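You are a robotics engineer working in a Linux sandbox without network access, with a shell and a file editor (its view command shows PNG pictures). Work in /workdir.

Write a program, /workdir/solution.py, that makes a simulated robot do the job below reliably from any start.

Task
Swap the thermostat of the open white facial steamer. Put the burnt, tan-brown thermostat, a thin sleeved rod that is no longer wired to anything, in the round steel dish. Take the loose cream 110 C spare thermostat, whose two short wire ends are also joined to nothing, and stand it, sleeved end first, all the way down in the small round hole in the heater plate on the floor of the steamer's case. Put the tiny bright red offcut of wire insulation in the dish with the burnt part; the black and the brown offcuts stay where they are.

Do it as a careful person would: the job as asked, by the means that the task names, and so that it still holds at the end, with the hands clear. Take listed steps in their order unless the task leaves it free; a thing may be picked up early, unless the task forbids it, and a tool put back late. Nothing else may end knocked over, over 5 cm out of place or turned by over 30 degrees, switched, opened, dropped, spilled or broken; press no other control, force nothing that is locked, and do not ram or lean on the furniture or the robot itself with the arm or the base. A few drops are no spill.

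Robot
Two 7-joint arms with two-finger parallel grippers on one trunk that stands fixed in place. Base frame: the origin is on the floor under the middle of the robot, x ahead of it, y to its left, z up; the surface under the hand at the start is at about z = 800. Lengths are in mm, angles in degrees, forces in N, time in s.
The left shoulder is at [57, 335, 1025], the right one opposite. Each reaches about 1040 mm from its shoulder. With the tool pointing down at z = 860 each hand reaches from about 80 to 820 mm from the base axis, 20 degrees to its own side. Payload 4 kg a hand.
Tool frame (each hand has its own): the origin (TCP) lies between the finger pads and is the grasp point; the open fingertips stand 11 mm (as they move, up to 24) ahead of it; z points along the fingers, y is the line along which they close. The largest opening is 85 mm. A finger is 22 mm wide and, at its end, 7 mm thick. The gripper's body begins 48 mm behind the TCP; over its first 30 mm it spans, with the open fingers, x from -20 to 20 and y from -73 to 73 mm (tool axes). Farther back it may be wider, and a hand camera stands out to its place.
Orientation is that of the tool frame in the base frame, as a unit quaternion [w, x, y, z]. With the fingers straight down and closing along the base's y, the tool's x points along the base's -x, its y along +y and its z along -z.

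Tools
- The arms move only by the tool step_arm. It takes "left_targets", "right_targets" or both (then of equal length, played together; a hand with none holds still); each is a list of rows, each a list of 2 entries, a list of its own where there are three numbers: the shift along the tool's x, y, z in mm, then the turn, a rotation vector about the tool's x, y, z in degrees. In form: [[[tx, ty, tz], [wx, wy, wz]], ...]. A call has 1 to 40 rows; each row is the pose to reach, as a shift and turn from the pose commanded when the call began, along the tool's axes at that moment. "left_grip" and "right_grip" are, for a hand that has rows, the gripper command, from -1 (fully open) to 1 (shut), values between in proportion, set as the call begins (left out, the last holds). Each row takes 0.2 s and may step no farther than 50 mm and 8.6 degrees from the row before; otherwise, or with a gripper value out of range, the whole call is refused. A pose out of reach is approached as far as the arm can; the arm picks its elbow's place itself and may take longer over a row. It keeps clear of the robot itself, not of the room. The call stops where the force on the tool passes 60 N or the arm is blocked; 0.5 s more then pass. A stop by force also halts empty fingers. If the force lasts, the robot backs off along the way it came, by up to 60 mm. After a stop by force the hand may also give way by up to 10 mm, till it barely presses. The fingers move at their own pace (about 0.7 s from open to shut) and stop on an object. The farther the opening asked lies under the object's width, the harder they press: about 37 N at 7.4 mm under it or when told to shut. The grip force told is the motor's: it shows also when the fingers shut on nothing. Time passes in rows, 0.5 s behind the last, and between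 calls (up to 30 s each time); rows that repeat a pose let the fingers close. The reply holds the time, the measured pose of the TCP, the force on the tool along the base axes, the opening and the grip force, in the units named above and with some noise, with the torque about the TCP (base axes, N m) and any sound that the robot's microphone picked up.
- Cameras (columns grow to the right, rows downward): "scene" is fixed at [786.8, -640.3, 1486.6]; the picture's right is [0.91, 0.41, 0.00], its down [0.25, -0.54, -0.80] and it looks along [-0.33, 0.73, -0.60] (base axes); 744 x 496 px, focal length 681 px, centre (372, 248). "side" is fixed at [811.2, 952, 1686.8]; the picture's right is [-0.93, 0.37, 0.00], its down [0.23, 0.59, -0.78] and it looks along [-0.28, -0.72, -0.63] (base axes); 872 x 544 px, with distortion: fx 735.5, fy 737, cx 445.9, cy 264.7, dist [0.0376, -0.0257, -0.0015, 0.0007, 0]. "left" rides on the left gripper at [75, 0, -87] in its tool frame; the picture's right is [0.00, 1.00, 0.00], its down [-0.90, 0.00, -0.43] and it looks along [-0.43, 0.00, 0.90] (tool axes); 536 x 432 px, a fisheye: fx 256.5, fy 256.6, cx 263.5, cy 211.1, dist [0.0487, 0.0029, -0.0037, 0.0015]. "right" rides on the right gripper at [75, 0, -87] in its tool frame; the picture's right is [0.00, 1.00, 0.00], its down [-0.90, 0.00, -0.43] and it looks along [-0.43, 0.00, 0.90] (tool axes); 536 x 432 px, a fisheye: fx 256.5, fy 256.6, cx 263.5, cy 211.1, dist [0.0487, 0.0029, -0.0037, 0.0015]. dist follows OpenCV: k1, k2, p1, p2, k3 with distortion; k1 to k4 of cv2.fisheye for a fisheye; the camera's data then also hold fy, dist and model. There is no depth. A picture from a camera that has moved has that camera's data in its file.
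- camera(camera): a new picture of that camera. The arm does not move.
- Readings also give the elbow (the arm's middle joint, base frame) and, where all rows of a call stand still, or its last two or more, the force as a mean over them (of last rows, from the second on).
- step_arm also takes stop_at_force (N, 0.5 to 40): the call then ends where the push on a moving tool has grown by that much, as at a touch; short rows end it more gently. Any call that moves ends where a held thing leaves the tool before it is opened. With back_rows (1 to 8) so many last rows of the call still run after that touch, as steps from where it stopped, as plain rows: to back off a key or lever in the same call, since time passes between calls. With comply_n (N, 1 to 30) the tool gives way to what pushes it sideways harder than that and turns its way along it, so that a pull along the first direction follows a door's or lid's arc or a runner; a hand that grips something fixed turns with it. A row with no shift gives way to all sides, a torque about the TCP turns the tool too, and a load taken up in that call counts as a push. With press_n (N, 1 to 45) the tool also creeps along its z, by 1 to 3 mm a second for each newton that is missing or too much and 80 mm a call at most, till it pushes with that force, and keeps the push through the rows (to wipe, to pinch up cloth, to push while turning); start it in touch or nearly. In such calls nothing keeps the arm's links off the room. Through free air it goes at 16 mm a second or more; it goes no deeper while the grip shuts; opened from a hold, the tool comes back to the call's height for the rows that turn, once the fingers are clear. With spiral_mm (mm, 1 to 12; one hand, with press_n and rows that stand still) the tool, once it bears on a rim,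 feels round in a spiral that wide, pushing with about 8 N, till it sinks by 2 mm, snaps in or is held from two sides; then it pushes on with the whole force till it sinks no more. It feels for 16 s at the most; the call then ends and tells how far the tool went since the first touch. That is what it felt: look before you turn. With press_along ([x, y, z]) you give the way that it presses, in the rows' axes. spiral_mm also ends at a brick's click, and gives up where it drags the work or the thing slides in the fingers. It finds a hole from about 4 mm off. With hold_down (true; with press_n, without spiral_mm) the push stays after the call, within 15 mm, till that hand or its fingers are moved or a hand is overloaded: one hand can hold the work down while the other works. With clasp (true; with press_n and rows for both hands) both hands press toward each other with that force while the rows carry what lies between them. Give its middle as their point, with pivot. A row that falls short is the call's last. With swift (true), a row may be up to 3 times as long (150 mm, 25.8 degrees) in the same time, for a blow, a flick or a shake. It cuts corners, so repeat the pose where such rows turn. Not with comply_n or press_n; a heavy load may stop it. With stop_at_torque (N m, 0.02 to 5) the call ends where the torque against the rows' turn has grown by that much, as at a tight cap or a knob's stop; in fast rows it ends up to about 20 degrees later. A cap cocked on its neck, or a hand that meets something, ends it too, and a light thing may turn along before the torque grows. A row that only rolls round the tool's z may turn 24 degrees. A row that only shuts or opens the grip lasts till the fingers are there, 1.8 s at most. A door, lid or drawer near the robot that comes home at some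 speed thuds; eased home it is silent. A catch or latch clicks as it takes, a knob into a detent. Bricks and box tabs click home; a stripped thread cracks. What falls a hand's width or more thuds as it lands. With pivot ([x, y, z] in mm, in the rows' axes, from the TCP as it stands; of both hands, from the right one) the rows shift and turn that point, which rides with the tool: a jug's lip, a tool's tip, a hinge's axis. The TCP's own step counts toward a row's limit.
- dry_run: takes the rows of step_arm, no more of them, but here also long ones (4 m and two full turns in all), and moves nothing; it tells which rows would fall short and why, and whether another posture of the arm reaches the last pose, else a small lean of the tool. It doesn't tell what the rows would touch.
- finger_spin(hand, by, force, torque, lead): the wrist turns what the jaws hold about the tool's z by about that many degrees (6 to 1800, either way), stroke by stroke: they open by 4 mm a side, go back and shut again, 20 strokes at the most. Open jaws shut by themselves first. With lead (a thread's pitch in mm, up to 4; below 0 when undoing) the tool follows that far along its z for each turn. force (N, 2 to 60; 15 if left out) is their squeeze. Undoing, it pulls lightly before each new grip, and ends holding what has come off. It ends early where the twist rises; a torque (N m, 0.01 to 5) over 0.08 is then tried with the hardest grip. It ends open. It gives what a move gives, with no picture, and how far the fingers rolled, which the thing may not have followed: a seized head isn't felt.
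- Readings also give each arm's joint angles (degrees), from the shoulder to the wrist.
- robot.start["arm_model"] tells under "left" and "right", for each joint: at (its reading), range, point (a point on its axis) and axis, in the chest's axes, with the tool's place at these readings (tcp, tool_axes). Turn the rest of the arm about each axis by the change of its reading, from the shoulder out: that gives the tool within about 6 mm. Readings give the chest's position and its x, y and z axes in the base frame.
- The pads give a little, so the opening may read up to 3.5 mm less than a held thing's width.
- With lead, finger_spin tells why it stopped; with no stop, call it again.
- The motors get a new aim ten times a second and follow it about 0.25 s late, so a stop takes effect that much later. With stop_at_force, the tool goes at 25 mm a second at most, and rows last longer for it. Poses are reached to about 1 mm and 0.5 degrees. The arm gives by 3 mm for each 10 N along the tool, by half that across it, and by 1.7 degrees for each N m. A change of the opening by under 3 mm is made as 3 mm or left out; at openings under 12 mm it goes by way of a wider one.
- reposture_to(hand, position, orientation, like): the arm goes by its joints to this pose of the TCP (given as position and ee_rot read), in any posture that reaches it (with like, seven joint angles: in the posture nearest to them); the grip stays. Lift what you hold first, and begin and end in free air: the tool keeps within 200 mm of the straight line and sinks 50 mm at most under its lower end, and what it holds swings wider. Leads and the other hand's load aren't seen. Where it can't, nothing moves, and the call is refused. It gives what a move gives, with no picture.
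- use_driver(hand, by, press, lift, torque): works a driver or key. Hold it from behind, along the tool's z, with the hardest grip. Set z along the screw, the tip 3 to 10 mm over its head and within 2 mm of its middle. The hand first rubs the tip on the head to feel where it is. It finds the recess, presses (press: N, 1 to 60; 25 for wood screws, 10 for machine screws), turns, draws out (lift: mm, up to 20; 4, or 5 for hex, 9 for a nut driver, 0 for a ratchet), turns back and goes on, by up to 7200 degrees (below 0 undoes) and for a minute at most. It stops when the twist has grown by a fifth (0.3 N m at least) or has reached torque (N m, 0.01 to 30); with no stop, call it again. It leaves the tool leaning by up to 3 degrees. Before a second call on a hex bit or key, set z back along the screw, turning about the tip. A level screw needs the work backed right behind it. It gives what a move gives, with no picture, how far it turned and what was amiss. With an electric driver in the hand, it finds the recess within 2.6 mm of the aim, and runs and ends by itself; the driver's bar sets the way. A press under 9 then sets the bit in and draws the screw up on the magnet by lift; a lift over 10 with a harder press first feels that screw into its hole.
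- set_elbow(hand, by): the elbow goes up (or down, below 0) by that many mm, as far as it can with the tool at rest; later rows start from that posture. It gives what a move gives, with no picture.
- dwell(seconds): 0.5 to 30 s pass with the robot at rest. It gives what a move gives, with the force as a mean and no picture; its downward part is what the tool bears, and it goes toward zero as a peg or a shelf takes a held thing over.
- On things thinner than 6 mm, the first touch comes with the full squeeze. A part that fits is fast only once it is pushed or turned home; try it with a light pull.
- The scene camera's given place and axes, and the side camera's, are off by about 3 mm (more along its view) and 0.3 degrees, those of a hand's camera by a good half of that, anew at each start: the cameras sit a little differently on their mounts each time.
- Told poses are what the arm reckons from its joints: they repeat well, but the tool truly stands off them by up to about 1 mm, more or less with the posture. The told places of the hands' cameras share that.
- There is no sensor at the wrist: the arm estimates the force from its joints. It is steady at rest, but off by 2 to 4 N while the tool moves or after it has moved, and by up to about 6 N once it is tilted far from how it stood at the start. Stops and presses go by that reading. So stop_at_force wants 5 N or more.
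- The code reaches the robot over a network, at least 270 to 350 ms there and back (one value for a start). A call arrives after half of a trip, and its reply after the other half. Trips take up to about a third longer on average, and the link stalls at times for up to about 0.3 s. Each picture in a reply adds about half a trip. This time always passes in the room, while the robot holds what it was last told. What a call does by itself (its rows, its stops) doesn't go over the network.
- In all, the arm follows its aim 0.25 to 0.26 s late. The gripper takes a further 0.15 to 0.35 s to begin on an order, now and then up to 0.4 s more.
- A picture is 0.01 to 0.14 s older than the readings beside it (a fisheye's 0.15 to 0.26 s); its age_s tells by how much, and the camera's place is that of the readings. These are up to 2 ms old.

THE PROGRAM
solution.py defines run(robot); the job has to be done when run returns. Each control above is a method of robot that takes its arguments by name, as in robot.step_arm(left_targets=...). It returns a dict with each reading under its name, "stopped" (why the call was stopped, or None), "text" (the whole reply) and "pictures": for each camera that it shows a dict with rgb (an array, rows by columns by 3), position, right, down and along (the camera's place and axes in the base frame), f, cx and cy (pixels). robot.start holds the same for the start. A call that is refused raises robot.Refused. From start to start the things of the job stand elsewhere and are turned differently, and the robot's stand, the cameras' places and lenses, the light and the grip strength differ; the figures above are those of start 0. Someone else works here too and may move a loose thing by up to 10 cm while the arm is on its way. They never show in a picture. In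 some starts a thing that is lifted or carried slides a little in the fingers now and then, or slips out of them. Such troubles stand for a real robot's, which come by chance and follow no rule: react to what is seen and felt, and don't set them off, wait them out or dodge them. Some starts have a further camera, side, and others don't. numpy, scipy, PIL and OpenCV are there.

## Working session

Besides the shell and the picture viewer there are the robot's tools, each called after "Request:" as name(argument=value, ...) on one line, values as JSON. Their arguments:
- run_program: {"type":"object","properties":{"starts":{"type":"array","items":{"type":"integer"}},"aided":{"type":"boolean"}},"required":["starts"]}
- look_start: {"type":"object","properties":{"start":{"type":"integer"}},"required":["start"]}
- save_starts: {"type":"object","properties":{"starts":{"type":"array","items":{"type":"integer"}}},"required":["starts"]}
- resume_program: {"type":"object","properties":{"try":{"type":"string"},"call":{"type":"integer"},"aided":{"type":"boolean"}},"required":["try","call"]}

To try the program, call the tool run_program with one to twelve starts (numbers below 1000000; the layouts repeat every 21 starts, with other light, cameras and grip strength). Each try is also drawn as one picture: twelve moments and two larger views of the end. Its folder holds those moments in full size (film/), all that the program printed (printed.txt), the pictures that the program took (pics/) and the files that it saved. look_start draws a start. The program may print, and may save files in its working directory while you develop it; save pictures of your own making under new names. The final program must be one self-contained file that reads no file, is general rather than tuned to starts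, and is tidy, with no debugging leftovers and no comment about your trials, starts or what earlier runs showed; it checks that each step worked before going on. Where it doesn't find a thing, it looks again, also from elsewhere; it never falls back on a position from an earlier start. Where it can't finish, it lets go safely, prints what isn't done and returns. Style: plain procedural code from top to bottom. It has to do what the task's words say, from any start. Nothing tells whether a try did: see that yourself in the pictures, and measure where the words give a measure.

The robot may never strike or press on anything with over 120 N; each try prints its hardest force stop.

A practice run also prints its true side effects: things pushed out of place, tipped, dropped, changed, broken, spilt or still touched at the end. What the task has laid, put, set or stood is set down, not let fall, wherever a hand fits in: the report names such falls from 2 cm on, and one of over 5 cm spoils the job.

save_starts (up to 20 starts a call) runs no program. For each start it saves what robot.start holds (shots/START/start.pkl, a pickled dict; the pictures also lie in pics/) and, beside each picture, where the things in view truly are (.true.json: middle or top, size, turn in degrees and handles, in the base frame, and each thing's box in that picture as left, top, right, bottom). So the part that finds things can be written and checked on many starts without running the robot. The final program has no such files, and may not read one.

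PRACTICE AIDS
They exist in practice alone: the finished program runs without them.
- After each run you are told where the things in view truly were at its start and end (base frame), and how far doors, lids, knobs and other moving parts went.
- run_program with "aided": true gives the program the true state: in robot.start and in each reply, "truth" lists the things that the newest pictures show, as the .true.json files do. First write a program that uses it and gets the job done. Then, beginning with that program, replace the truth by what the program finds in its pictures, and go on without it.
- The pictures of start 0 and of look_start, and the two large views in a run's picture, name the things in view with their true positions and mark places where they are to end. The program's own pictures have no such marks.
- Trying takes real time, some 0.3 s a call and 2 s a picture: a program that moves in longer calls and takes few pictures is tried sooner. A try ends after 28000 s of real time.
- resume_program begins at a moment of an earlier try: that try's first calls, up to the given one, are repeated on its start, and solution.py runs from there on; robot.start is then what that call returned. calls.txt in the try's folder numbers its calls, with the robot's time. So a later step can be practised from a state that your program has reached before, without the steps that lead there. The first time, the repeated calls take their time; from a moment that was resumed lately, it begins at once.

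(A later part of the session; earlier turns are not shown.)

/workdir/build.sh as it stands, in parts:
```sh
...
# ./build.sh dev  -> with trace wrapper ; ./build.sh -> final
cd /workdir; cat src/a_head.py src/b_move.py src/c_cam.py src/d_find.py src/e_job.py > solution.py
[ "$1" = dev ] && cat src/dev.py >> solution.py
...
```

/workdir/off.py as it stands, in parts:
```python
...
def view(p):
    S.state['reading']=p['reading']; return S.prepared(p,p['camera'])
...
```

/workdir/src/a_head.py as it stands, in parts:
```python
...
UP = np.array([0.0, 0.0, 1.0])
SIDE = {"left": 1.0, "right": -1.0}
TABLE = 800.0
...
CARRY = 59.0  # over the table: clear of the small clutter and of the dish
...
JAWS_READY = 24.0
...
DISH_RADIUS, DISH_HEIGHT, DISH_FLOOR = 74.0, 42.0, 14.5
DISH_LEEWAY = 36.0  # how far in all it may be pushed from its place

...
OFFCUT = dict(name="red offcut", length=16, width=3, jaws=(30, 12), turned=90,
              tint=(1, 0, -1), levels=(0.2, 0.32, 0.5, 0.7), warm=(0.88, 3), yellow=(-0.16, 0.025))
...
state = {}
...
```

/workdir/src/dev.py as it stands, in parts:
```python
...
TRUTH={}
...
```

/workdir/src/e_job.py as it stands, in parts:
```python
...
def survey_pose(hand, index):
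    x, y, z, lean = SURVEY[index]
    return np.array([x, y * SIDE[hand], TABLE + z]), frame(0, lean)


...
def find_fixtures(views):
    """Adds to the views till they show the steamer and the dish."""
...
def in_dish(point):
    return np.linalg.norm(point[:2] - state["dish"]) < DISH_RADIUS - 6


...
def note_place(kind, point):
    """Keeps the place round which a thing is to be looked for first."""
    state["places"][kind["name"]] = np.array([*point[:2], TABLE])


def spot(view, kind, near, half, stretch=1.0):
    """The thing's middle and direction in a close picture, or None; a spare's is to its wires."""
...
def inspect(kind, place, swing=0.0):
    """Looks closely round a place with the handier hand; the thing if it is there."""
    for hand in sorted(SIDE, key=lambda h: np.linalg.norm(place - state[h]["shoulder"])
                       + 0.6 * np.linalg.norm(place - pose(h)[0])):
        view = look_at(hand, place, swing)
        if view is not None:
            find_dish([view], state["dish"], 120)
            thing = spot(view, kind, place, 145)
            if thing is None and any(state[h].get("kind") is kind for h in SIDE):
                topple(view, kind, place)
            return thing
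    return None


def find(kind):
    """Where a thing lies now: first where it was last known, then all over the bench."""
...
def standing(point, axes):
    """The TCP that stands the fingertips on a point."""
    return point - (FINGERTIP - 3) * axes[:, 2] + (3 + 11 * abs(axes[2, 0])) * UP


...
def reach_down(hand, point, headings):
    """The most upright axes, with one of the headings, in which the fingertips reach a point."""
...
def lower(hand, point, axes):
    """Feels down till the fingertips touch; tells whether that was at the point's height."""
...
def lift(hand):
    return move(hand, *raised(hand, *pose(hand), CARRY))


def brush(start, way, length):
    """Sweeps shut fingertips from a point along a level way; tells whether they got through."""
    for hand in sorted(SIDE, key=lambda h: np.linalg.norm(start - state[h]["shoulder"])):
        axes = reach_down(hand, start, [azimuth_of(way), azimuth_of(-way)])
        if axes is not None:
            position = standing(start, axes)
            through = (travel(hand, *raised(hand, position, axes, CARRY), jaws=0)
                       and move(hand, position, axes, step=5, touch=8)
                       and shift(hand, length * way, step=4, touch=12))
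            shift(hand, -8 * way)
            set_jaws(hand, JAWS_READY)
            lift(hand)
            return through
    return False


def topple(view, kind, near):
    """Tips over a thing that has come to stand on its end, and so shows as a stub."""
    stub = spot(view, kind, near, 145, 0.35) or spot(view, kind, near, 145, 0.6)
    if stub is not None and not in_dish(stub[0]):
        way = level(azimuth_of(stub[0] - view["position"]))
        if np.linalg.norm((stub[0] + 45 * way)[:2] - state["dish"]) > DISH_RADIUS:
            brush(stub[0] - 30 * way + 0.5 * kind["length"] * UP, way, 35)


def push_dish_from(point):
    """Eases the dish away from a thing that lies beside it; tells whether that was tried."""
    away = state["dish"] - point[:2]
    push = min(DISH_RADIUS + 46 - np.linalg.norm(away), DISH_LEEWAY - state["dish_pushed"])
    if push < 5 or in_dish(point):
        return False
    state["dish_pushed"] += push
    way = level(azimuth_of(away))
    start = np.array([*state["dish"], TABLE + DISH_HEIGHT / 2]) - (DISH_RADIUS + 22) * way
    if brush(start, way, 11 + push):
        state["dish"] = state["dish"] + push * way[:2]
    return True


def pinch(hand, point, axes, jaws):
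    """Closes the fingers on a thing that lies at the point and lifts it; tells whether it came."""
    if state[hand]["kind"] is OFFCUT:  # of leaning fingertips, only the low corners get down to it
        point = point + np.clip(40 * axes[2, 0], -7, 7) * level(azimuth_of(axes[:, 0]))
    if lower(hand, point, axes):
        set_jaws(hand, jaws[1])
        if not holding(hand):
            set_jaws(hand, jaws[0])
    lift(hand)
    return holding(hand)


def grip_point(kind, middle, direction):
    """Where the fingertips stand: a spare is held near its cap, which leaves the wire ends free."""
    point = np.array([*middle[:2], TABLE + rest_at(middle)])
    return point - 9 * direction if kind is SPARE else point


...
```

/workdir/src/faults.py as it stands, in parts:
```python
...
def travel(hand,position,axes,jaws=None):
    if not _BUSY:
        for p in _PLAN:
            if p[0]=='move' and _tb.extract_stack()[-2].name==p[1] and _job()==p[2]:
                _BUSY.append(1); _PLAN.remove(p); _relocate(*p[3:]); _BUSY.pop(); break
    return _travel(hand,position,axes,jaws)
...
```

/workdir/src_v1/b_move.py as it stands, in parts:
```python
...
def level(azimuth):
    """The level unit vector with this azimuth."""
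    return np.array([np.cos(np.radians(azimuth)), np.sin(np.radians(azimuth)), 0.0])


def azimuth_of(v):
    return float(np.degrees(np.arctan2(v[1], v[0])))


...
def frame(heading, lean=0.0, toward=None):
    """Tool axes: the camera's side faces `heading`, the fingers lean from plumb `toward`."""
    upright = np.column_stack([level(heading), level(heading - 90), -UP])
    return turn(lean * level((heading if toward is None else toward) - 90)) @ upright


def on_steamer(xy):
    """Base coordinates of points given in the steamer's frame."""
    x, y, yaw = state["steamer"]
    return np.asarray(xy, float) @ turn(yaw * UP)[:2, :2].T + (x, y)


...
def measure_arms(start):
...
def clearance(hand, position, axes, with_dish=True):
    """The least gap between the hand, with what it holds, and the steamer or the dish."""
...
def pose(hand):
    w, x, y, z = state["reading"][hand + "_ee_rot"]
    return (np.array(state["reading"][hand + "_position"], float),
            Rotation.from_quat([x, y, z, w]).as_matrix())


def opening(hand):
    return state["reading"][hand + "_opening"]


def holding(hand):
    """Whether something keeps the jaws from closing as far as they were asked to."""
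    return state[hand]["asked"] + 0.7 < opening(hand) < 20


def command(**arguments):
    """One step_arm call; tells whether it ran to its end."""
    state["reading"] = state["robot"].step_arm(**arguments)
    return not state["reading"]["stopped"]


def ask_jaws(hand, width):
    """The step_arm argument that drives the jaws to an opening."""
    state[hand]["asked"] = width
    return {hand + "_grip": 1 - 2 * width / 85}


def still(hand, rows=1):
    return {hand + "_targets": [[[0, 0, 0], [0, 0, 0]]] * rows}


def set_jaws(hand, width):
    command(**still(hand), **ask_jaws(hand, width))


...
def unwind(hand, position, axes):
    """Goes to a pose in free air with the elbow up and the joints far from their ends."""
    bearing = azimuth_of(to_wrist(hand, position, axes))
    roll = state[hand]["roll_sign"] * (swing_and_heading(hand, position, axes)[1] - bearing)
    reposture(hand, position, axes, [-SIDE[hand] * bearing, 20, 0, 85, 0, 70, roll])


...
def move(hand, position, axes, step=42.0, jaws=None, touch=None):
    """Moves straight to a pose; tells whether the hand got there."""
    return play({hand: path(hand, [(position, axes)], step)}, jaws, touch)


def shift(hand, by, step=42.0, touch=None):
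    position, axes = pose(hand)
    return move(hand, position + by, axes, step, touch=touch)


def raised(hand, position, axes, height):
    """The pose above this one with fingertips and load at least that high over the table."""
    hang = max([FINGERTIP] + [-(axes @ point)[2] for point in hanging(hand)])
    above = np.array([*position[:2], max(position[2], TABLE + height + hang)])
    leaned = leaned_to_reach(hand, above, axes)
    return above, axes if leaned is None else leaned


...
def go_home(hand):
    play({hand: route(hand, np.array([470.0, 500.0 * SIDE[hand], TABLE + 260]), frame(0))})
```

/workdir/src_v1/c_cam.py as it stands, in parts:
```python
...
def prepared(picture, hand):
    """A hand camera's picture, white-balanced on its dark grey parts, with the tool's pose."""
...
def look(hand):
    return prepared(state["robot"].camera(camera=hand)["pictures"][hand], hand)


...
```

```bash
cd /workdir && grep -h "TRUTH in\|measure_tip" runs/025_start745684/trace.txt; echo; grep -h "TRUTH in\|measure_tip" runs/025_start790136/trace.txt; echo; grep "pinch<take\|lift<pinch\|carry_to_dish\|pass_spare\|set_down" runs/025_start745684/trace.txt | cut -c1-120; echo; for d in runs/020* runs/016*; do echo $d $(grep -h "measure_tip" $d/trace.txt | sed 's/.*= //' | tr -d ' ' | head -2) $(grep -h "travel<carry_to_dish\|travel<pass_spare\|lift<pinch" $d/trace.txt | sed 's/.* o=//; s/ .*//' | tr '\n' ' '); done
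```

```text
    TRUTH in left burnt thermostat [-5.8, -0.3, 22.0] -90.0 90
    TRUTH in left spare thermostat [16.6, -1.2, 20.4] 0.0 45
    TRUTH in right spare thermostat [-3.6, 0.4, 42.4] 10.0 0
    > measure_tip = [-11.5, 1.0, 72.7]
    TRUTH in right spare thermostat [-4.3, 0.4, 42.2] 10.0 0
    > measure_tip = [-11.5, 1.0, 72.7]

    TRUTH in left burnt thermostat [-7.8, 0.2, 20.7] -90.0 90
    TRUTH in left spare thermostat [20.0, 0.1, 20.7] 0.0 45
    TRUTH in right spare thermostat [-4.0, 1.2, 41.5] 10.0 0
    > measure_tip = [-12.9, 2.8, 72.3]
    TRUTH in right spare thermostat [-4.2, 1.4, 41.1] 10.0 0
    > measure_tip = [-12.9, 2.5, 72.3]
    TRUTH in left burnt thermostat [-15.6, 9.7, 63.3] -90.0 90
    TRUTH in left insulation offcut [-0.4, -0.2, 22.3] -90.0 90

[12] t=35.5 set_jaws<pinch<take L[725.6, 218.1, 829.3] o=6.6 Fz=-0.1 
[13] t=36.9 move<lift<pinch L[725.5, 218.2, 882.7] o=6.6 Fz=-1.0 
[14] t=40.3 travel<carry_to_dish<put_in_dish L[305.8, 389.6, 883.0] o=6.6 Fz=-0.4 
[15] cam#4 left look<carry_to_dish<put_in_dish
[16] t=43.6 move<lower<set_down L[333.6, 386.3, 851.0] o=6.6 Fz=-0.5 
[17] t=46.1 move<lower<set_down L[334.0, 386.2, 839.2] o=6.6 Fz=0.6 ['TOUCH']
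[18] t=47.6 set_jaws<set_down<carry_to_dish L[334.0, 386.3, 839.2] o=24.1 Fz=-0.4 
[19] t=49.1 move<lift<set_down L[333.3, 385.4, 883.1] o=24.1 Fz=-0.2 
[20] cam#5 left look<carry_to_dish<put_in_dish
    > carry_to_dish left = True
[28] t=68.3 set_jaws<pinch<take L[428.5, -164.0, 824.6] o=6.6 Fz=-0.1 
[29] t=69.8 move<lift<pinch L[427.8, -163.6, 882.6] o=6.6 Fz=-0.1 
[30] t=72.0 travel<pass_spare<fit_spare L[439.7, -54.7, 923.8] o=6.6 Fz=-0.8 
[31] t=74.7 pass_spare<fit_spare R[433.5, -196.9, 1037.0] o=24.5 Fz=-1.9 
[32] t=76.1 move<pass_spare<fit_spare R[434.0, -139.3, 980.0] o=24.5 Fz=-1.0 
[33] cam#8 left look<pass_spare<fit_spare
[34] t=79.6 move<pass_spare<fit_spare R[432.9, -110.5, 950.9] o=24.5 Fz=-0.1 
[35] t=81.2 set_jaws<pass_spare<fit_spare R[433.0, -110.8, 950.5] o=1.0 Fz=-0.7 
[36] t=82.7 set_jaws<pass_spare<fit_spare L[439.7, -54.6, 924.1] o=24.1 Fz=-0.4 
[37] t=83.9 move<shift<pass_spare L[440.0, -22.8, 934.2] o=24.1 Fz=-2.2 
[38] t=85.6 move<shift<pass_spare L[440.5, 65.2, 987.2] o=24.1 Fz=0.0 
[39] t=90.2 go_home<pass_spare<fit_spare L[470.6, 500.2, 1060.9] o=24.1 Fz=-0.5 
    > pass_spare left right = True
[62] t=140.1 set_jaws<pinch<take L[448.4, -51.1, 824.9] o=16.1 Fz=3.1 
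[63] t=141.6 move<lift<pinch L[448.2, -51.5, 881.8] o=16.1 Fz=-0.5 
[64] t=144.6 travel<carry_to_dish<put_in_dish L[336.5, 354.2, 883.7] o=11.9 Fz=0.8 ['stopped in row 11 (left hand): the 
    > carry_to_dish left = False

runs/020_start106385 [-14.6,-1.0,71.8] [-14.6,-1.0,71.8] 6.7 6.7 6.7 6.7 16.0 16.0
runs/020_start217496 [-11.7,0.0,72.6] [-11.7,0.0,72.6] 6.8 6.8 6.8 6.8 16.1 16.1
runs/020_start328507 [-12.2,-0.3,72.5] [-12.2,-0.3,72.5] 6.8 6.8 6.4 6.4 16.1 16.1
runs/020_start40117 [-12.5,-0.0,72.4] [-12.7,0.2,72.4] 6.8 6.8 6.8 6.8 16.0 16.0
runs/020_start439618 [-11.7,1.0,72.6] [-11.7,1.0,72.6] 6.8 6.8 6.8 6.8 16.0 10.8 16.0 16.0
runs/020_start52230 [-9.3,0.7,73.3] [-9.3,1.0,73.3] 6.8 6.8 6.5 6.5 16.1 16.1
runs/020_start540729 [-12.0,2.5,72.6] [-12.0,2.5,72.6] 6.9 6.9 6.9 6.9 16.0 16.0
runs/020_start63841 [-12.7,1.5,72.4] [-12.7,1.5,72.4] 6.5 6.5 6.5 6.5 16.1 16.1
runs/020_start651830 [-11.3,0.5,72.7] [-11.7,0.5,72.6] 7.3 6.8 6.8 6.8 15.9 15.9
runs/020_start77452 [-12.7,1.0,72.4] [-12.7,1.0,72.4] 6.6 6.6 6.6 6.6 16.0 16.0
runs/020_start81963 [-11.5,-0.7,72.7] [-11.7,-0.5,72.6] 6.8 6.8 6.8 6.8 16.0 16.0
runs/020_start95274 [-12.7,1.0,72.4] [-12.9,1.2,72.3] 6.6 6.6 6.2 6.2 16.0 16.0
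runs/016_start121 [-11.0,1.5,72.8] [-11.3,1.8,72.7] 6.7 6.4 6.4 6.4 16.0 16.0
runs/016_start19 [-12.2,-0.0,72.5] [-12.5,0.0,72.4] 6.8 6.8 6.8 6.8 16.0 16.0
runs/016_start20 [-12.5,-0.5,72.4] [-12.7,-0.3,72.4] 6.9 6.4 6.4 6.4 6.4 16.0 16.0
runs/016_start222 [-11.7,-1.5,72.6] [-11.5,-1.5,72.7] 7.1 7.1 6.9 6.9 16.0 16.0
runs/016_start323 [-14.9,0.5,71.8] [-15.1,0.8,71.7] 6.8 6.8 6.8 6.8 15.9 15.9
runs/016_start424 6.9 6.9 6.9 6.9
runs/016_start525 [-11.7,0.5,72.6] [-12.0,0.5,72.6] 7.2 7.2 6.8 6.8 15.9 15.9
runs/016_start626 [-14.4,2.5,71.9] [-14.6,2.5,71.8] 7.3 6.7 6.7 6.7 16.0 16.0
```

```bash
cd /workdir && python3 - <<'E'
p='src/e_job.py'; s=open(p).read()
a=s.index('def brush('); b=s.index('def pinch(')
s=s[:a]+'''def brush(start, way, length):
    """Sweeps shut fingertips from a point along a level way; tells whether they got through."""
    for hand in sorted(SIDE, key=lambda h: np.linalg.norm(start - state[h]["shoulder"])):
        axes = reach_down(hand, start, [azimuth_of(way), azimuth_of(-way)])
        if axes is not None and clearance(hand, standing(start + length * way, axes), axes, False) > 4:
            position = standing(start, axes)
            through = (travel(hand, *raised(hand, position, axes, CARRY), jaws=0)
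                       and move(hand, position, axes, step=5, touch=8)
                       and shift(hand, length * way, step=4, touch=12)
                       and shift(hand, -8 * way))
            lift(hand)
            set_jaws(hand, JAWS_READY)
            return through
    return False


def push_dish_from(point):
    """Eases the dish away from a thing that lies beside it; tells whether that was tried."""
    away = state["dish"] - point[:2]
    push = min(DISH_BERTH + 5 - np.linalg.norm(away), DISH_LEEWAY - state["dish_pushed"])
    if push < 5 or in_dish(point):
        return False
    state["dish_pushed"] += push
    way = level(azimuth_of(away))
    start = np.array([*state["dish"], TABLE + DISH_HEIGHT / 2]) - (DISH_RADIUS + 22) * way
    if brush(start, way, 11 + push):
        state["dish"] = state["dish"] + push * way[:2]
    return True


def lay_bare(view, kind, near):
    """Helps a dropped thing that shows as a stub: it lies half under the dish or stands on end."""
    stub = spot(view, kind, near, 145, 0.35) or spot(view, kind, near, 145, 0.6)
    if stub is None:
        return
    if np.linalg.norm(stub[0][:2] - state["dish"]) < DISH_BERTH:
        push_dish_from(stub[0])
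    else:
        way = level(azimuth_of(stub[0] - view["position"]))
        brush(stub[0] - 30 * way + 0.5 * kind["length"] * UP, way, 35)


'''+s[b:]
s=s.replace("                topple(view, kind, place)","                lay_bare(view, kind, place)")
open(p,'w').write(s)
p='src/a_head.py'; s=open(p).read()
s=s.replace('''DISH_LEEWAY = 36.0  #''','''DISH_BERTH = 112.0  # from its middle: nearer than this it is in the fingers' way
DISH_LEEWAY = 36.0  #''')
open(p,'w').write(s)
E
python3 rs.py runs/025_start745684 left; awk 'length>100' src/[a-e]_*.py
```

```text
        if axes is not None and clearance(hand, standing(start + length * way, axes), axes, False) > 4:
```

Request:
resume_program(try="025_start745684", call=64, aided=true)

```text
start 745684: the program ran to its end; ended at 185 s after 23 calls; force stops 0; side effects: offcut was dropped, not set down; insulation offcut was let fall 7 cm into its place; picture: runs/029_start745684/film.png
truly, at the start (base frame, mm): burnt thermostat middle [719.0, 220.0, 809.0], turned -90.0 degrees; steel parts dish middle [332.0, 370.0, 821.0], turned -137.0 degrees; spare thermostat middle [430.0, -181.0, 804.0], turned 0.0 degrees; insulation offcut middle [450.0, -50.0, 802.0], turned -90.0 degrees; heat knob middle [545.0, -74.0, 889.0], turned to 35.0 degrees (shut -35.0, open 35.0); steamer power switch middle [542.0, -19.0, 884.0], turned to -25.0 degrees (shut -25.0, open 25.0); wired thermostat middle [596.0, -82.0, 844.0], turned 177.0 degrees; white switch lead middle [605.0, 13.0, 900.0]; thermostat lead middle [614.0, -54.0, 861.0]; red wire splice middle [655.0, -48.0, 882.0], turned 106.0 degrees; thermostat lead middle [599.0, -30.0, 842.0]; red wire middle [646.0, -10.0, 884.0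]; facial steamer middle [645.0, -58.0, 875.0], turned -90.0 degrees; white lamp lead middle [619.0, 26.0, 881.0]; steam nozzle middle [645.0, -300.0, 870.0], turned to -0.0 degrees (shut 0.0, open 90.0); brown wire middle [619.0, 5.0, 851.0]
truly, at the end (base frame, mm): burnt thermostat middle [327.0, 387.0, 818.0], turned -90.0 degrees; steel parts dish middle [332.0, 370.0, 821.0], turned -137.0 degrees; spare thermostat middle [673.0, -41.0, 850.0], turned 10.0 degrees; insulation offcut middle [350.0, 375.0, 816.0], turned 62.0 degrees; steamer cord middle [543.0, 441.0, 807.0]; pliers middle [559.0, -568.0, 808.0], turned -15.0 degrees; fuse test button middle [594.0, 630.0, 831.0], slid to -0.0 (shut 0.0, open 2.0); insulation offcut middle [595.0, -445.0, 802.0], turned 110.0 degrees; blackened fuse middle [620.0, 420.0, 803.0], turned -11.0 degrees; fuse tester middle [630.0, 630.0, 818.0], turned -90.0 degrees; steam nozzle middle [645.0, -300.0, 870.0], turned to 0.0 degrees (shut 0.0, open 90.0); insulating tape middle [665.0, -660.0, 809.0], turned -20.0 degrees; steamer plug middle [736.0, 485.0, 818.0], turned -90.0 degrees; insulating tape middle [650.0, 285.0, 814.0], turned 50.0 degrees; outlet breaker middle [827.0, 556.0, 846.0], turned to 25.0 degrees (shut -25.0, open 25.0); glass fuse middle [795.0, 415.0, 803.0], turned -73.0 degrees
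truly, parts that move: heat knob turns from -35 (shut) to 35 (open) degrees: 35 at the start, 35 to 35 on the way, 35 at the end; steamer power switch turns from -25 (shut) to 25 (open) degrees: -25 at the start, -25 to -25 on the way, -25 at the end; steam nozzle turns from 0 (shut) to 90 (open) degrees: -0 at the start, -0 to -0 on the way, 0 at the end; fuse test button slides from 0 (shut) to 2 (open) mm: -0 at the start, -0 to -0 on the way, -0 at the end; arm set screw turns from 0 (shut) to 540 (open) degrees: 0 at the start, 0 to 0 on the way, 0 at the end; front strap screw turns from 0 (shut) to 540 (open) degrees: 0 at the start, 0 to 0 on the way, 0 at the end; outlet breaker turns from -25 (shut) to 25 (open) degrees: 25 at the start, 25 to 25 on the way, 25 at the end
Done
```

```bash
cd /workdir && grep -v "fit_outline" runs/029_start745684/trace.txt | cut -c1-170 | head -60; sed -n 60,70p runs/029_start745684/calls.txt; grep -n "^\[6[0-6]\]" runs/025_start745684/trace.txt | cut -c1-330
```

```text
[1] t=146.7 move L[332.6, 372.3, 1033.7] o=84.7 Fz=0.3 
[2] t=150.7 survey<find_fixtures L[580.1, 220.8, 1090.7] o=84.7 Fz=-0.8 R[579.5, -219.9, 1090.3] o=84.7 Fz=-0.5 
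[3] cam#0 left look<survey<find_fixtures
[4] cam#1 right look<survey<find_fixtures
[5] t=154.6 survey<find_fixtures L[399.4, 229.4, 1101.7] o=84.7 Fz=0.2 R[400.6, -231.0, 1099.5] o=84.7 Fz=0.3 
[6] cam#2 left look<survey<find_fixtures
[7] cam#3 right look<survey<find_fixtures
[8] t=158.0 travel<look_at<inspect L[254.7, 360.4, 989.1] o=23.4 Fz=0.5 
[9] cam#4 left look<look_at<inspect
    > spot red offcut = ([349.3, 373.9, 816.0],[-1.0, 0.2, 0.0])
[10] t=162.5 survey<find<take L[579.5, 219.7, 1091.3] o=85.0 Fz=0.6 R[579.5, -219.9, 1090.4] o=84.7 Fz=-0.2 
[11] cam#5 left look<survey<find
[12] cam#6 right look<survey<find
[13] t=167.2 travel<look_at<inspect L[515.5, 574.1, 974.7] o=24.5 Fz=-0.4 
[14] cam#7 left look<look_at<inspect
    > spot burnt thermostat = None
[15] t=171.3 travel<look_at<inspect L[531.2, 699.6, 973.8] o=24.5 Fz=-1.2 
[16] cam#8 left look<look_at<inspect
    > spot burnt thermostat = None
[17] t=175.6 survey<find<take L[399.5, 230.6, 1100.3] o=85.0 Fz=-0.2 R[400.0, -229.2, 1099.8] o=84.7 Fz=-0.5 
[18] cam#9 left look<survey<find
[19] cam#10 right look<survey<find
[20] t=179.4 travel<look_at<inspect L[252.8, 371.8, 990.2] o=24.5 Fz=0.0 
[21] cam#11 left look<look_at<inspect
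    > spot burnt thermostat = ([334.6, 385.5, 818.0],[-1.0, 0.0, 0.0])
[22] t=182.5 go_home L[470.8, 499.2, 1059.3] o=24.5 Fz=0.3 
[23] t=185.0 go_home R[469.4, -500.8, 1059.7] o=84.7 Fz=0.1 
60 135.5 s step_arm
61 138.5 s step_arm
62 140.1 s step_arm
63 141.6 s step_arm
64 144.9 s step_arm
65 146.7 s step_arm
66 150.7 s step_arm
67 151.1 s camera
68 151.6 s camera
69 154.6 s step_arm
70 155.0 s camera
95:[60] t=135.5 move<lower<pinch L[448.2, -51.4, 838.2] o=30.1 Fz=0.0 
96:[61] t=138.5 move<lower<pinch L[448.1, -50.9, 824.1] o=30.1 Fz=0.9 ['TOUCH']
98:[62] t=140.1 set_jaws<pinch<take L[448.4, -51.1, 824.9] o=16.1 Fz=3.1 
99:[63] t=141.6 move<lift<pinch L[448.2, -51.5, 881.8] o=16.1 Fz=-0.5 
101:[64] t=144.6 travel<carry_to_dish<put_in_dish L[336.5, 354.2, 883.7] o=11.9 Fz=0.8 ['stopped in row 11 (left hand): the held thing left the tool; the commanded pose is now the']
103:[65] t=148.5 travel<look_at<inspect L[258.0, 347.3, 990.9] o=24.1 Fz=1.0 
104:[66] cam#14 left look<look_at<inspect
```

```bash
cd /workdir && cat > exp3.py <<'E'

CFGS=((0,12),(0,14.5),(8,12),(8,14.5),(0,0))
def run(robot):
    state.clear()
    state.update(robot=robot, reading=robot.start, places={}, dish_pushed=99.,
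                 **{hand: {"hanging": [], "asked": 85} for hand in SIDE})
    measure_arms(robot.start)
    v=[prepared(robot.start["pictures"][hand], hand) for hand in SIDE]
    for hand in SIDE: unwind(hand, *survey_pose(hand, 0))
    find_fixtures(v)
    hand='left'; res={}
    home=np.array([*on_steamer([-235,-40]),802.])
    thing=find(OFFCUT); go_home('right'); state[hand]['kind']=OFFCUT
    try:
     for rep in range(5):
      for cfg in CFGS:
        press,width=cfg
        for k in range(5):
            hs=[azimuth_of(thing[1])+90,azimuth_of(thing[1])+270]
            axes=reach_down(hand,grip_point(OFFCUT,*thing),hs)
            travel(hand,*raised(hand,standing(grip_point(OFFCUT,*thing)-8*axes[:,0],axes),axes,50),jaws=30)
            again=spot(look(hand),OFFCUT,thing[0],60)
            if again and np.linalg.norm(again[0]-thing[0])<25 and abs(again[1]@thing[1])>.95: break
            thing=again if again and k%2==0 else find(OFFCUT)
        thing=again
        hs=[azimuth_of(thing[1])+90,azimuth_of(thing[1])+270]
        axes=reach_down(hand,grip_point(OFFCUT,*thing),hs)
        lower(hand,grip_point(OFFCUT,*thing),axes)
        z0=pose(hand)[0][2]
        if press:
            command(**still(hand,3),press_n=press); z0=pose(hand)[0][2]
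            command(**still(hand,3),press_n=press,**ask_jaws(hand,width))
        else: set_jaws(hand,width)
        z1=pose(hand)[0][2]; o=[opening(hand)]; g=state['reading'][hand+'_gripper_force']; t0=state['reading']['time']
        a2=frame(0); a3=frame(80)
        for goal in ((pose(hand)[0]+25*UP,axes),(standing(home,a3)+25*UP+[0,-130,0],a3),(standing(home,a2)+25*UP+[0,30,0],a2),(standing(home,a3)+25*UP+[0,-130,0],a3),(standing(home,a2)+20*UP,a2)):
            if holding(hand): move(hand,*goal); o.append(opening(hand))
        ok=holding(hand); txt=''
        if ok:
            look(hand); t=TRUTH['insulation offcut']; p,R=pose(hand); q=R.T@(np.array(t['centre'])-p); txt=f'x{q[0]:.0f} z{q[2]:.1f}'
            move(hand,standing(home,a2)+2*UP,a2,4,touch=8); set_jaws(hand,30); thing=(home,a2[:,1]); shift(hand,40*UP)
        else:
            txt=f"t+{state['reading']['time']-t0:.1f}"; note_place(OFFCUT,pose(hand)[0]); lift(hand); thing=find(OFFCUT)
        res.setdefault(cfg,[]).append(f"{'ok' if ok else 'XX'} {z1:.1f} g{g:.0f} {'/'.join(str(x) for x in (o if len(set(o))>1 else o[:1]))} {txt}")
    except Exception as e: print('ended',repr(e))
    for k,v in res.items(): print(k,' | '.join(v))
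E
cat src/a_head.py src/b_move.py src/c_cam.py src/d_find.py src/e_job.py exp3.py src/dev.py > solution.py
```

```text
(no output)
```

Request:
run_program(starts=[745684,439618,790136,52230], aided=true)

```text
start 745684: the program ran to its end; ended at 797 s after 353 calls; force stops 0; side effects: none; picture: runs/030_start745684/film.png
truly, at the start (base frame, mm): burnt thermostat middle [719.0, 220.0, 809.0], turned -90.0 degrees; steel parts dish middle [332.0, 370.0, 821.0], turned -137.0 degrees; spare thermostat middle [430.0, -181.0, 804.0], turned 0.0 degrees; insulation offcut middle [450.0, -50.0, 802.0], turned -90.0 degrees; heat knob middle [545.0, -74.0, 889.0], turned to 35.0 degrees (shut -35.0, open 35.0); steamer power switch middle [542.0, -19.0, 884.0], turned to -25.0 degrees (shut -25.0, open 25.0); wired thermostat middle [596.0, -82.0, 844.0], turned 177.0 degrees; white switch lead middle [605.0, 13.0, 900.0]; thermostat lead middle [614.0, -54.0, 861.0]; red wire splice middle [655.0, -48.0, 882.0], turned 106.0 degrees; thermostat lead middle [599.0, -30.0, 842.0]; red wire middle [646.0, -10.0, 884.0]; facial steamer middle [645.0, -58.0, 875.0], turned -90.0 degrees; white lamp lead middle [619.0, 26.0, 881.0]; steam nozzle middle [645.0, -300.0, 870.0], turned to -0.0 degrees (shut 0.0, open 90.0); brown wire middle [619.0, 5.0, 851.0]
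truly, at the end (base frame, mm): burnt thermostat middle [719.0, 220.0, 809.0], turned -90.0 degrees; steel parts dish middle [332.0, 370.0, 821.0], turned -137.0 degrees; spare thermostat middle [431.0, -181.0, 804.0], turned -2.0 degrees; insulation offcut middle [367.0, -102.0, 802.0], turned -141.0 degrees; heat knob middle [545.0, -74.0, 889.0], turned to 35.0 degrees (shut -35.0, open 35.0); steamer power switch middle [542.0, -19.0, 884.0], turned to -25.0 degrees (shut -25.0, open 25.0); pliers middle [559.0, -568.0, 808.0], turned -15.0 degrees; white switch lead middle [605.0, 13.0, 900.0]; wired thermostat middle [596.0, -82.0, 844.0], turned 177.0 degrees; thermostat lead middle [599.0, -30.0, 842.0]; thermostat lead middle [614.0, -54.0, 861.0]; insulation offcut middle [595.0, -445.0, 802.0], turned 110.0 degrees; white lamp lead middle [619.0, 26.0, 881.0]; brown wire middle [619.0, 5.0, 851.0]; facial steamer middle [645.0, -58.0, 875.0], turned -90.0 degrees; red wire middle [646.0, -10.0, 884.0]
truly, parts that move: heat knob turns from -35 (shut) to 35 (open) degrees: 35 at the start, 35 to 35 on the way, 35 at the end; steamer power switch turns from -25 (shut) to 25 (open) degrees: -25 at the start, -25 to -25 on the way, -25 at the end; steam nozzle turns from 0 (shut) to 90 (open) degrees: -0 at the start, -0 to -0 on the way, -0 at the end; fuse test button slides from 0 (shut) to 2 (open) mm: -0 at the start, -0 to -0 on the way, -0 at the end; outlet breaker turns from -25 (shut) to 25 (open) degrees: 25 at the start, 25 to 25 on the way, 25 at the end
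(0, 12) ok 824.6 g20 16.1 x0 z22.7 | ok 824.4 g16 16.1 x1 z23.8 | XX 824.4 g16 16.1/16.1/11.9 t+4.1 | ok 824.3 g19 16.1 x-0 z22.4 | XX 824.3 g17 16.1/16.1/11.2 t+4.6
(0, 14.5) ok 824.3 g20 16.1 x1 z23.4 | XX 824.4 g19 16.1/16.1/16.1/16.1/15.0 t+9.5 | ok 824.4 g19 16.1 x1 z23.6 | ok 824.1 g19 16.1 x0 z23.7 | XX 824.2 g18 16.1/16.1/13.3 t+4.4
(8, 12) ok 824.4 g18 16.1 x-0 z23.3 | XX 824.1 g20 16.1/16.1/16.1/16.1/11.5 t+9.1 | XX 824.2 g19 16.1/16.1/16.1/16.1/11.9 t+9.8 | ok 824.2 g20 16.1 x0 z22.9 | ok 824.5 g19 16.1 x1 z22.7
(8, 14.5) ok 824.5 g18 16.1 x-0 z24.4 | ok 824.4 g20 16.1 x0 z22.5 | XX 824.4 g18 16.1/16.1/16.1/17.1/14.7 t+9.8 | XX 824.4 g18 16.1/16.1/16.1/16.1/16.1/7.7 t+13.3 | ok 824.1 g19 16.1 x-1 z24.0
(0, 0) XX 824.4 g24 16.1/16.1/16.1/0.0 t+7.7 | XX 824.3 g26 16.1/16.1/16.1/16.1/16.1/0.0 t+14.2 | ok 824.5 g25 16.1 x-0 z23.6 | XX 824.3 g25 16.1/16.1/16.1/16.1/0.0 t+9.9 | XX 824.1 g24 16.1/16.1/16.1/16.1/16.1/0.0 t+13.2

start 439618: the program ran to its end; ended at 788 s after 339 calls; force stops 0; side effects: none; picture: runs/030_start439618/film.png
truly, at the start (base frame, mm): burnt thermostat middle [769.0, 220.0, 809.0], turned -90.0 degrees; steel parts dish middle [330.0, 393.0, 821.0], turned 152.0 degrees; spare thermostat middle [480.0, -181.0, 804.0], turned 0.0 degrees; heater hole top [723.0, -40.0, 819.0], turned -90.0 degrees; insulation offcut middle [500.0, -50.0, 802.0], turned -90.0 degrees; steamer power switch middle [592.0, -19.0, 884.0], turned to -25.0 degrees (shut -25.0, open 25.0); heat knob middle [595.0, -74.0, 889.0], turned to 35.0 degrees (shut -35.0, open 35.0); white switch lead middle [655.0, 13.0, 900.0]; white lamp lead middle [669.0, 26.0, 881.0]; brown wire middle [669.0, 5.0, 851.0]; red wire middle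 [696.0, -10.0, 884.0]; insulating tape middle [700.0, 285.0, 814.0], turned 50.0 degrees; thermostat lead middle [649.0, -30.0, 842.0]; blue wire middle [711.0, 14.0, 871.0]; steamer cord middle [593.0, 441.0, 807.0]; wired thermostat middle [646.0, -82.0, 844.0], turned 177.0 degrees
truly, at the end (base frame, mm): burnt thermostat middle [769.0, 220.0, 809.0], turned -90.0 degrees; steel parts dish middle [330.0, 393.0, 821.0], turned 152.0 degrees; spare thermostat middle [495.0, -196.0, 804.0], turned -134.0 degrees; heater hole top [723.0, -40.0, 819.0], turned -90.0 degrees; insulation offcut middle [457.0, -176.0, 802.0], turned -127.0 degrees; steamer cord middle [593.0, 441.0, 807.0]; heat knob middle [595.0, -74.0, 889.0], turned to 35.0 degrees (shut -35.0, open 35.0); fuse test button middle [644.0, 630.0, 831.0], slid to -0.0 (shut 0.0, open 2.0); steamer power switch middle [592.0, -19.0, 884.0], turned to -25.0 degrees (shut -25.0, open 25.0); blackened fuse middle [670.0, 420.0, 803.0], turned -11.0 degrees; wired thermostat middle [646.0, -82.0, 844.0], turned 177.0 degrees; fuse tester middle [680.0, 630.0, 818.0], turned -90.0 degrees; steam nozzle middle [695.0, -300.0, 870.0], turned to -0.0 degrees (shut 0.0, open 90.0); thermostat lead middle [664.0, -54.0, 861.0]; thermostat lead middle [649.0, -30.0, 842.0]; white switch lead middle [655.0, 13.0, 900.0]
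truly, parts that move: steamer power switch turns from -25 (shut) to 25 (open) degrees: -25 at the start, -25 to -25 on the way, -25 at the end; heat knob turns from -35 (shut) to 35 (open) degrees: 35 at the start, 35 to 35 on the way, 35 at the end; steam nozzle turns from 0 (shut) to 90 (open) degrees: -0 at the start, -0 to -0 on the way, -0 at the end; fuse test button slides from 0 (shut) to 2 (open) mm: -0 at the start, -0 to -0 on the way, -0 at the end
(0, 12) XX 824.3 g22 16.0/16.0/1.2 t+4.8 | XX 824.6 g20 16.0/16.0/12.4 t+3.7 | XX 829.0 g0 12.0 t+0.0 | ok 824.6 g21 16.0 x-3 z24.0 | ok 824.7 g21 16.0 x-3 z23.5
(0, 14.5) ok 824.8 g3 16.0 x-1 z22.4 | XX 831.3 g0 14.4 t+0.0 | ok 824.8 g2 16.0 x-2 z22.9 | XX 824.7 g4 16.0/16.0/16.0/16.0/16.0/14.0 t+13.0 | ok 824.7 g3 16.0 x-2 z23.8
(8, 12) ok 824.4 g21 16.0 x-3 z23.2 | XX 831.3 g1 12.8/12.0 t+1.3 | XX 824.4 g21 16.0/16.0/16.0/16.0/4.4 t+9.5 | ok 824.6 g20 16.0 x-2 z23.8 | ok 824.5 g21 16.0 x-3 z23.7
(8, 14.5) ok 824.6 g3 16.0 x-4 z23.0 | XX 831.1 g2 14.8 t+0.0 | ok 824.5 g2 16.4/16.0/16.0/16.0/16.0/16.0 x-3 z23.5 | XX 824.4 g4 16.0/16.0/16.0/14.0 t+6.0 | ok 824.6 g3 16.0 x-4 z24.8
(0, 0) ok 824.6 g21 16.0 x-3 z24.1 | XX 831.3 g16 0.0 t+0.0 | ok 824.7 g21 16.0 x-3 z23.4 | ok 824.7 g20 16.0 x-2 z23.6 | XX 824.7 g20 16.0/16.0/16.0/16.0/0.0 t+10.4

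start 790136: the program ran to its end; ended at 186 s after 77 calls; force stops 0; side effects: spare thermostat was dropped, not set down; offcut was dropped, not set down; insulation offcut was let fall 23 cm into its place; picture: runs/030_start790136/film.png
truly, at the start (base frame, mm): burnt thermostat middle [769.0, 170.0, 809.0], turned -90.0 degrees; steel parts dish middle [365.0, 365.0, 821.0], turned -24.0 degrees; spare thermostat middle [480.0, -231.0, 804.0], turned 0.0 degrees; heater hole top [723.0, -90.0, 819.0], turned -90.0 degrees; insulation offcut middle [500.0, -100.0, 802.0], turned -90.0 degrees; heat knob middle [595.0, -124.0, 889.0], turned to 35.0 degrees (shut -35.0, open 35.0); steamer power switch middle [592.0, -69.0, 884.0], turned to -25.0 degrees (shut -25.0, open 25.0); arm set screw middle [691.0, -142.0, 886.0], turned to 0.0 degrees (shut 0.0, open 540.0); wired thermostat middle [646.0, -132.0, 844.0], turned 177.0 degrees; thermostat lead middle [664.0, -104.0, 861.0]; white switch lead middle [655.0, -37.0, 900.0]; steam nozzle middle [695.0, -350.0, 870.0], turned to -0.0 degrees (shut 0.0, open 90.0); red wire splice middle [705.0, -98.0, 882.0], turned 106.0 degrees; thermostat lead middle [649.0, -80.0, 842.0]; facial steamer middle [695.0, -108.0, 875.0], turned -90.0 degrees; rear strap screw middle [719.0, -148.0, 860.0], turned to 0.0 degrees (shut 0.0, open 540.0)
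truly, at the end (base frame, mm): burnt thermostat middle [769.0, 170.0, 809.0], turned -90.0 degrees; steel parts dish middle [365.0, 365.0, 821.0], turned -24.0 degrees; spare thermostat middle [494.0, 411.0, 804.0], turned -9.0 degrees; heater hole top [723.0, -90.0, 819.0], turned -90.0 degrees; insulation offcut middle [455.0, 403.0, 802.0], turned 56.0 degrees; steamer cord middle [599.0, 393.0, 807.0]; heat knob middle [595.0, -124.0, 889.0], turned to 35.0 degrees (shut -35.0, open 35.0); steamer power switch middle [592.0, -69.0, 884.0], turned to -25.0 degrees (shut -25.0, open 25.0); blackened fuse middle [670.0, 370.0, 803.0], turned -11.0 degrees; wired thermostat middle [646.0, -132.0, 844.0], turned 177.0 degrees; front strap screw middle [671.0, -148.0, 860.0], turned to 0.0 degrees (shut 0.0, open 540.0); arm set screw middle [691.0, -142.0, 886.0], turned to 0.0 degrees (shut 0.0, open 540.0); white switch lead middle [655.0, -37.0, 900.0]; thermostat lead middle [664.0, -104.0, 861.0]; fuse test button middle [644.0, 580.0, 831.0], slid to -0.0 (shut 0.0, open 2.0); thermostat lead middle [649.0, -80.0, 842.0]
truly, parts that move: heat knob turns from -35 (shut) to 35 (open) degrees: 35 at the start, 35 to 35 on the way, 35 at the end; steamer power switch turns from -25 (shut) to 25 (open) degrees: -25 at the start, -25 to -25 on the way, -25 at the end; arm set screw turns from 0 (shut) to 540 (open) degrees: 0 at the start, 0 to 0 on the way, 0 at the end; steam nozzle turns from 0 (shut) to 90 (open) degrees: -0 at the start, -0 to -0 on the way, -0 at the end; rear strap screw turns from 0 (shut) to 540 (open) degrees: 0 at the start, 0 to 0 on the way, 0 at the end; fuse test button slides from 0 (shut) to 2 (open) mm: -0 at the start, -0 to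 -0 on the way, -0 at the end; front strap screw turns from 0 (shut) to 540 (open) degrees: 0 at the start, 0 to 0 on the way, 0 at the end
ended TypeError("'NoneType' object is not subscriptable")
(0, 12) XX 824.5 g19 16.0/16.0/12.4 t+6.2
(0, 14.5) XX 831.3 g0 14.5 t+0.0
(8, 12) XX 830.7 g1 12.8/12.4 t+1.3
(8, 14.5) XX 827.2 g1 15.1 t+0.0
(0, 0) XX 824.2 g23 22.9 t+0.0

start 52230: the program ran to its end; ended at 785 s after 369 calls; force stops 0; side effects: none; picture: runs/030_start52230/film.png
truly, at the start (base frame, mm): burnt thermostat middle [769.0, 170.0, 809.0], turned -90.0 degrees; steel parts dish middle [361.0, 373.0, 821.0], turned -122.0 degrees; spare thermostat middle [480.0, -231.0, 804.0], turned 0.0 degrees; heater hole top [723.0, -90.0, 819.0], turned -90.0 degrees; heat knob middle [595.0, -124.0, 889.0], turned to 35.0 degrees (shut -35.0, open 35.0); steamer power switch middle [592.0, -69.0, 884.0], turned to -25.0 degrees (shut -25.0, open 25.0); white switch lead middle [655.0, -37.0, 900.0]; wired thermostat middle [646.0, -132.0, 844.0], turned 177.0 degrees; thermostat lead middle [664.0, -104.0, 861.0]; arm set screw middle [691.0, -142.0, 886.0], turned to 0.0 degrees (shut 0.0, open 540.0); thermostat lead middle [649.0, -80.0, 842.0]; red wire splice middle [705.0, -98.0, 882.0], turned 106.0 degrees; brown wire splice middle [669.0, -85.0, 842.0], turned 16.0 degrees; red wire middle [696.0, -60.0, 884.0]; facial steamer middle [695.0, -108.0, 875.0], turned -90.0 degrees; brown wire middle [669.0, -45.0, 851.0]
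truly, at the end (base frame, mm): burnt thermostat middle [769.0, 170.0, 809.0], turned -90.0 degrees; steel parts dish middle [361.0, 373.0, 821.0], turned -122.0 degrees; spare thermostat middle [480.0, -231.0, 804.0], turned 0.0 degrees; heater hole top [723.0, -90.0, 819.0], turned -90.0 degrees; insulation offcut middle [461.0, -150.0, 802.0], turned 0.0 degrees; heat knob middle [595.0, -124.0, 889.0], turned to 35.0 degrees (shut -35.0, open 35.0); steamer power switch middle [592.0, -69.0, 884.0], turned to -25.0 degrees (shut -25.0, open 25.0); wired thermostat middle [646.0, -132.0, 844.0], turned 177.0 degrees; thermostat lead middle [649.0, -80.0, 842.0]; thermostat lead middle [664.0, -104.0, 861.0]; brown wire splice middle [669.0, -85.0, 842.0], turned 16.0 degrees; white switch lead middle [655.0, -37.0, 900.0]; facial steamer middle [695.0, -108.0, 875.0], turned -90.0 degrees; arm set screw middle [691.0, -142.0, 886.0], turned to 0.0 degrees (shut 0.0, open 540.0); brown wire middle [669.0, -45.0, 851.0]; earth wire middle [683.0, -46.0, 846.0]
truly, parts that move: heat knob turns from -35 (shut) to 35 (open) degrees: 35 at the start, 35 to 35 on the way, 35 at the end; steamer power switch turns from -25 (shut) to 25 (open) degrees: -25 at the start, -25 to -25 on the way, -25 at the end; arm set screw turns from 0 (shut) to 540 (open) degrees: 0 at the start, 0 to 0 on the way, 0 at the end; rear strap screw turns from 0 (shut) to 540 (open) degrees: 0 at the start, 0 to 0 on the way, 0 at the end; steam nozzle turns from 0 (shut) to 90 (open) degrees: -0 at the start, -0 to -0 on the way, -0 at the end
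(0, 12) ok 823.9 g19 16.1 x-1 z22.3 | ok 824.3 g20 16.1 x-1 z22.7 | ok 824.2 g19 16.1 x-1 z22.9 | ok 824.1 g20 16.1 x-1 z22.4 | ok 824.2 g20 16.1 x-2 z22.7
(0, 14.5) ok 824.1 g19 16.1 x-1 z23.3 | ok 824.1 g20 16.1 x-1 z22.4 | ok 824.3 g20 16.1 x-1 z23.0 | ok 824.1 g20 16.1 x-1 z23.4 | ok 824.1 g20 16.1 x-1 z22.4
(8, 12) ok 824.0 g20 16.1 x-3 z22.6 | ok 824.0 g19 16.1 x-2 z22.7 | ok 824.1 g20 16.1 x-1 z22.6 | ok 824.1 g20 16.1 x-2 z22.1 | ok 824.2 g19 16.1 x-2 z22.1
(8, 14.5) ok 824.2 g19 16.1 x-2 z22.8 | ok 824.1 g19 16.1 x-1 z22.1 | ok 824.4 g13 16.1 x-2 z22.9 | ok 824.3 g20 16.1 x-2 z23.0 | ok 824.1 g20 16.1 x-2 z22.3
(0, 0) ok 824.2 g34 16.1 x-1 z22.0 | ok 823.9 g33 16.1 x-1 z22.3 | ok 824.3 g34 16.1 x-1 z23.1 | ok 824.1 g34 16.1 x-1 z22.7 | ok 824.0 g34 16.1 x-1 z22.4
```

```bash
cd /workdir && cat > solution.py <<'E'
def run(robot):
    s=robot.start; print(s['time'],s['left_position'],s['left_opening'],s['stopped'])
E
grep -n "^64 \|^65 " runs/028_start745684/calls.txt runs/029_start745684/calls.txt runs/025_start745684/calls.txt
```

```text
runs/028_start745684/calls.txt:64:64 144.6 s step_arm
runs/028_start745684/calls.txt:65:65 146.5 s step_arm
runs/029_start745684/calls.txt:64:64 144.9 s step_arm
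runs/029_start745684/calls.txt:65:65 146.7 s step_arm
runs/025_start745684/calls.txt:64:64 144.6 s step_arm
runs/025_start745684/calls.txt:65:65 148.5 s step_arm
```

Request:
resume_program(try="029_start745684", call=64)

```text
start 745684: the program ran to its end; ended at 145 s after 0 calls; force stops 0; side effects: offcut is still touched; picture: runs/031_start745684/film.png
truly, at the start (base frame, mm): burnt thermostat middle [719.0, 220.0, 809.0], turned -90.0 degrees; steel parts dish middle [332.0, 370.0, 821.0], turned -137.0 degrees; spare thermostat middle [430.0, -181.0, 804.0], turned 0.0 degrees; insulation offcut middle [450.0, -50.0, 802.0], turned -90.0 degrees; heat knob middle [545.0, -74.0, 889.0], turned to 35.0 degrees (shut -35.0, open 35.0); steamer power switch middle [542.0, -19.0, 884.0], turned to -25.0 degrees (shut -25.0, open 25.0); wired thermostat middle [596.0, -82.0, 844.0], turned 177.0 degrees; white switch lead middle [605.0, 13.0, 900.0]; thermostat lead middle [614.0, -54.0, 861.0]; red wire splice middle [655.0, -48.0, 882.0], turned 106.0 degrees; thermostat lead middle [599.0, -30.0, 842.0]; red wire middle [646.0, -10.0, 884.0]; facial steamer middle [645.0, -58.0, 875.0], turned -90.0 degrees; white lamp lead middle [619.0, 26.0, 881.0]; steam nozzle middle [645.0, -300.0, 870.0], turned to -0.0 degrees (shut 0.0, open 90.0); brown wire middle [619.0, 5.0, 851.0]
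truly, at the end (base frame, mm): burnt thermostat middle [327.0, 387.0, 818.0], turned -90.0 degrees; steel parts dish middle [332.0, 370.0, 821.0], turned -137.0 degrees; spare thermostat middle [673.0, -41.0, 850.0], turned 10.0 degrees; insulation offcut middle [333.0, 374.0, 861.0], turned -90.0 degrees; steamer cord middle [543.0, 441.0, 807.0]; pliers middle [559.0, -568.0, 808.0], turned -15.0 degrees; insulation offcut middle [595.0, -445.0, 802.0], turned 110.0 degrees; blackened fuse middle [620.0, 420.0, 803.0], turned -11.0 degrees; steam nozzle middle [645.0, -300.0, 870.0], turned to 0.0 degrees (shut 0.0, open 90.0); insulating tape middle [650.0, 285.0, 814.0], turned 50.0 degrees; insulating tape middle [665.0, -660.0, 809.0], turned -20.0 degrees; fuse test button middle [594.0, 630.0, 831.0], slid to -0.0 (shut 0.0, open 2.0); fuse tester middle [630.0, 630.0, 818.0], turned -90.0 degrees; steamer plug middle [736.0, 485.0, 818.0], turned -90.0 degrees; insulating tape middle [705.0, 145.0, 814.0], turned -70.0 degrees; steamer power switch middle [542.0, -19.0, 884.0], turned to -25.0 degrees (shut -25.0, open 25.0)
truly, parts that move: heat knob turns from -35 (shut) to 35 (open) degrees: 35 at the start, 35 to 35 on the way, 35 at the end; steamer power switch turns from -25 (shut) to 25 (open) degrees: -25 at the start, -25 to -25 on the way, -25 at the end; steam nozzle turns from 0 (shut) to 90 (open) degrees: -0 at the start, -0 to -0 on the way, 0 at the end; fuse test button slides from 0 (shut) to 2 (open) mm: -0 at the start, -0 to -0 on the way, -0 at the end
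144.9 [332.6, 372.2, 884.2] 16.1 None
```

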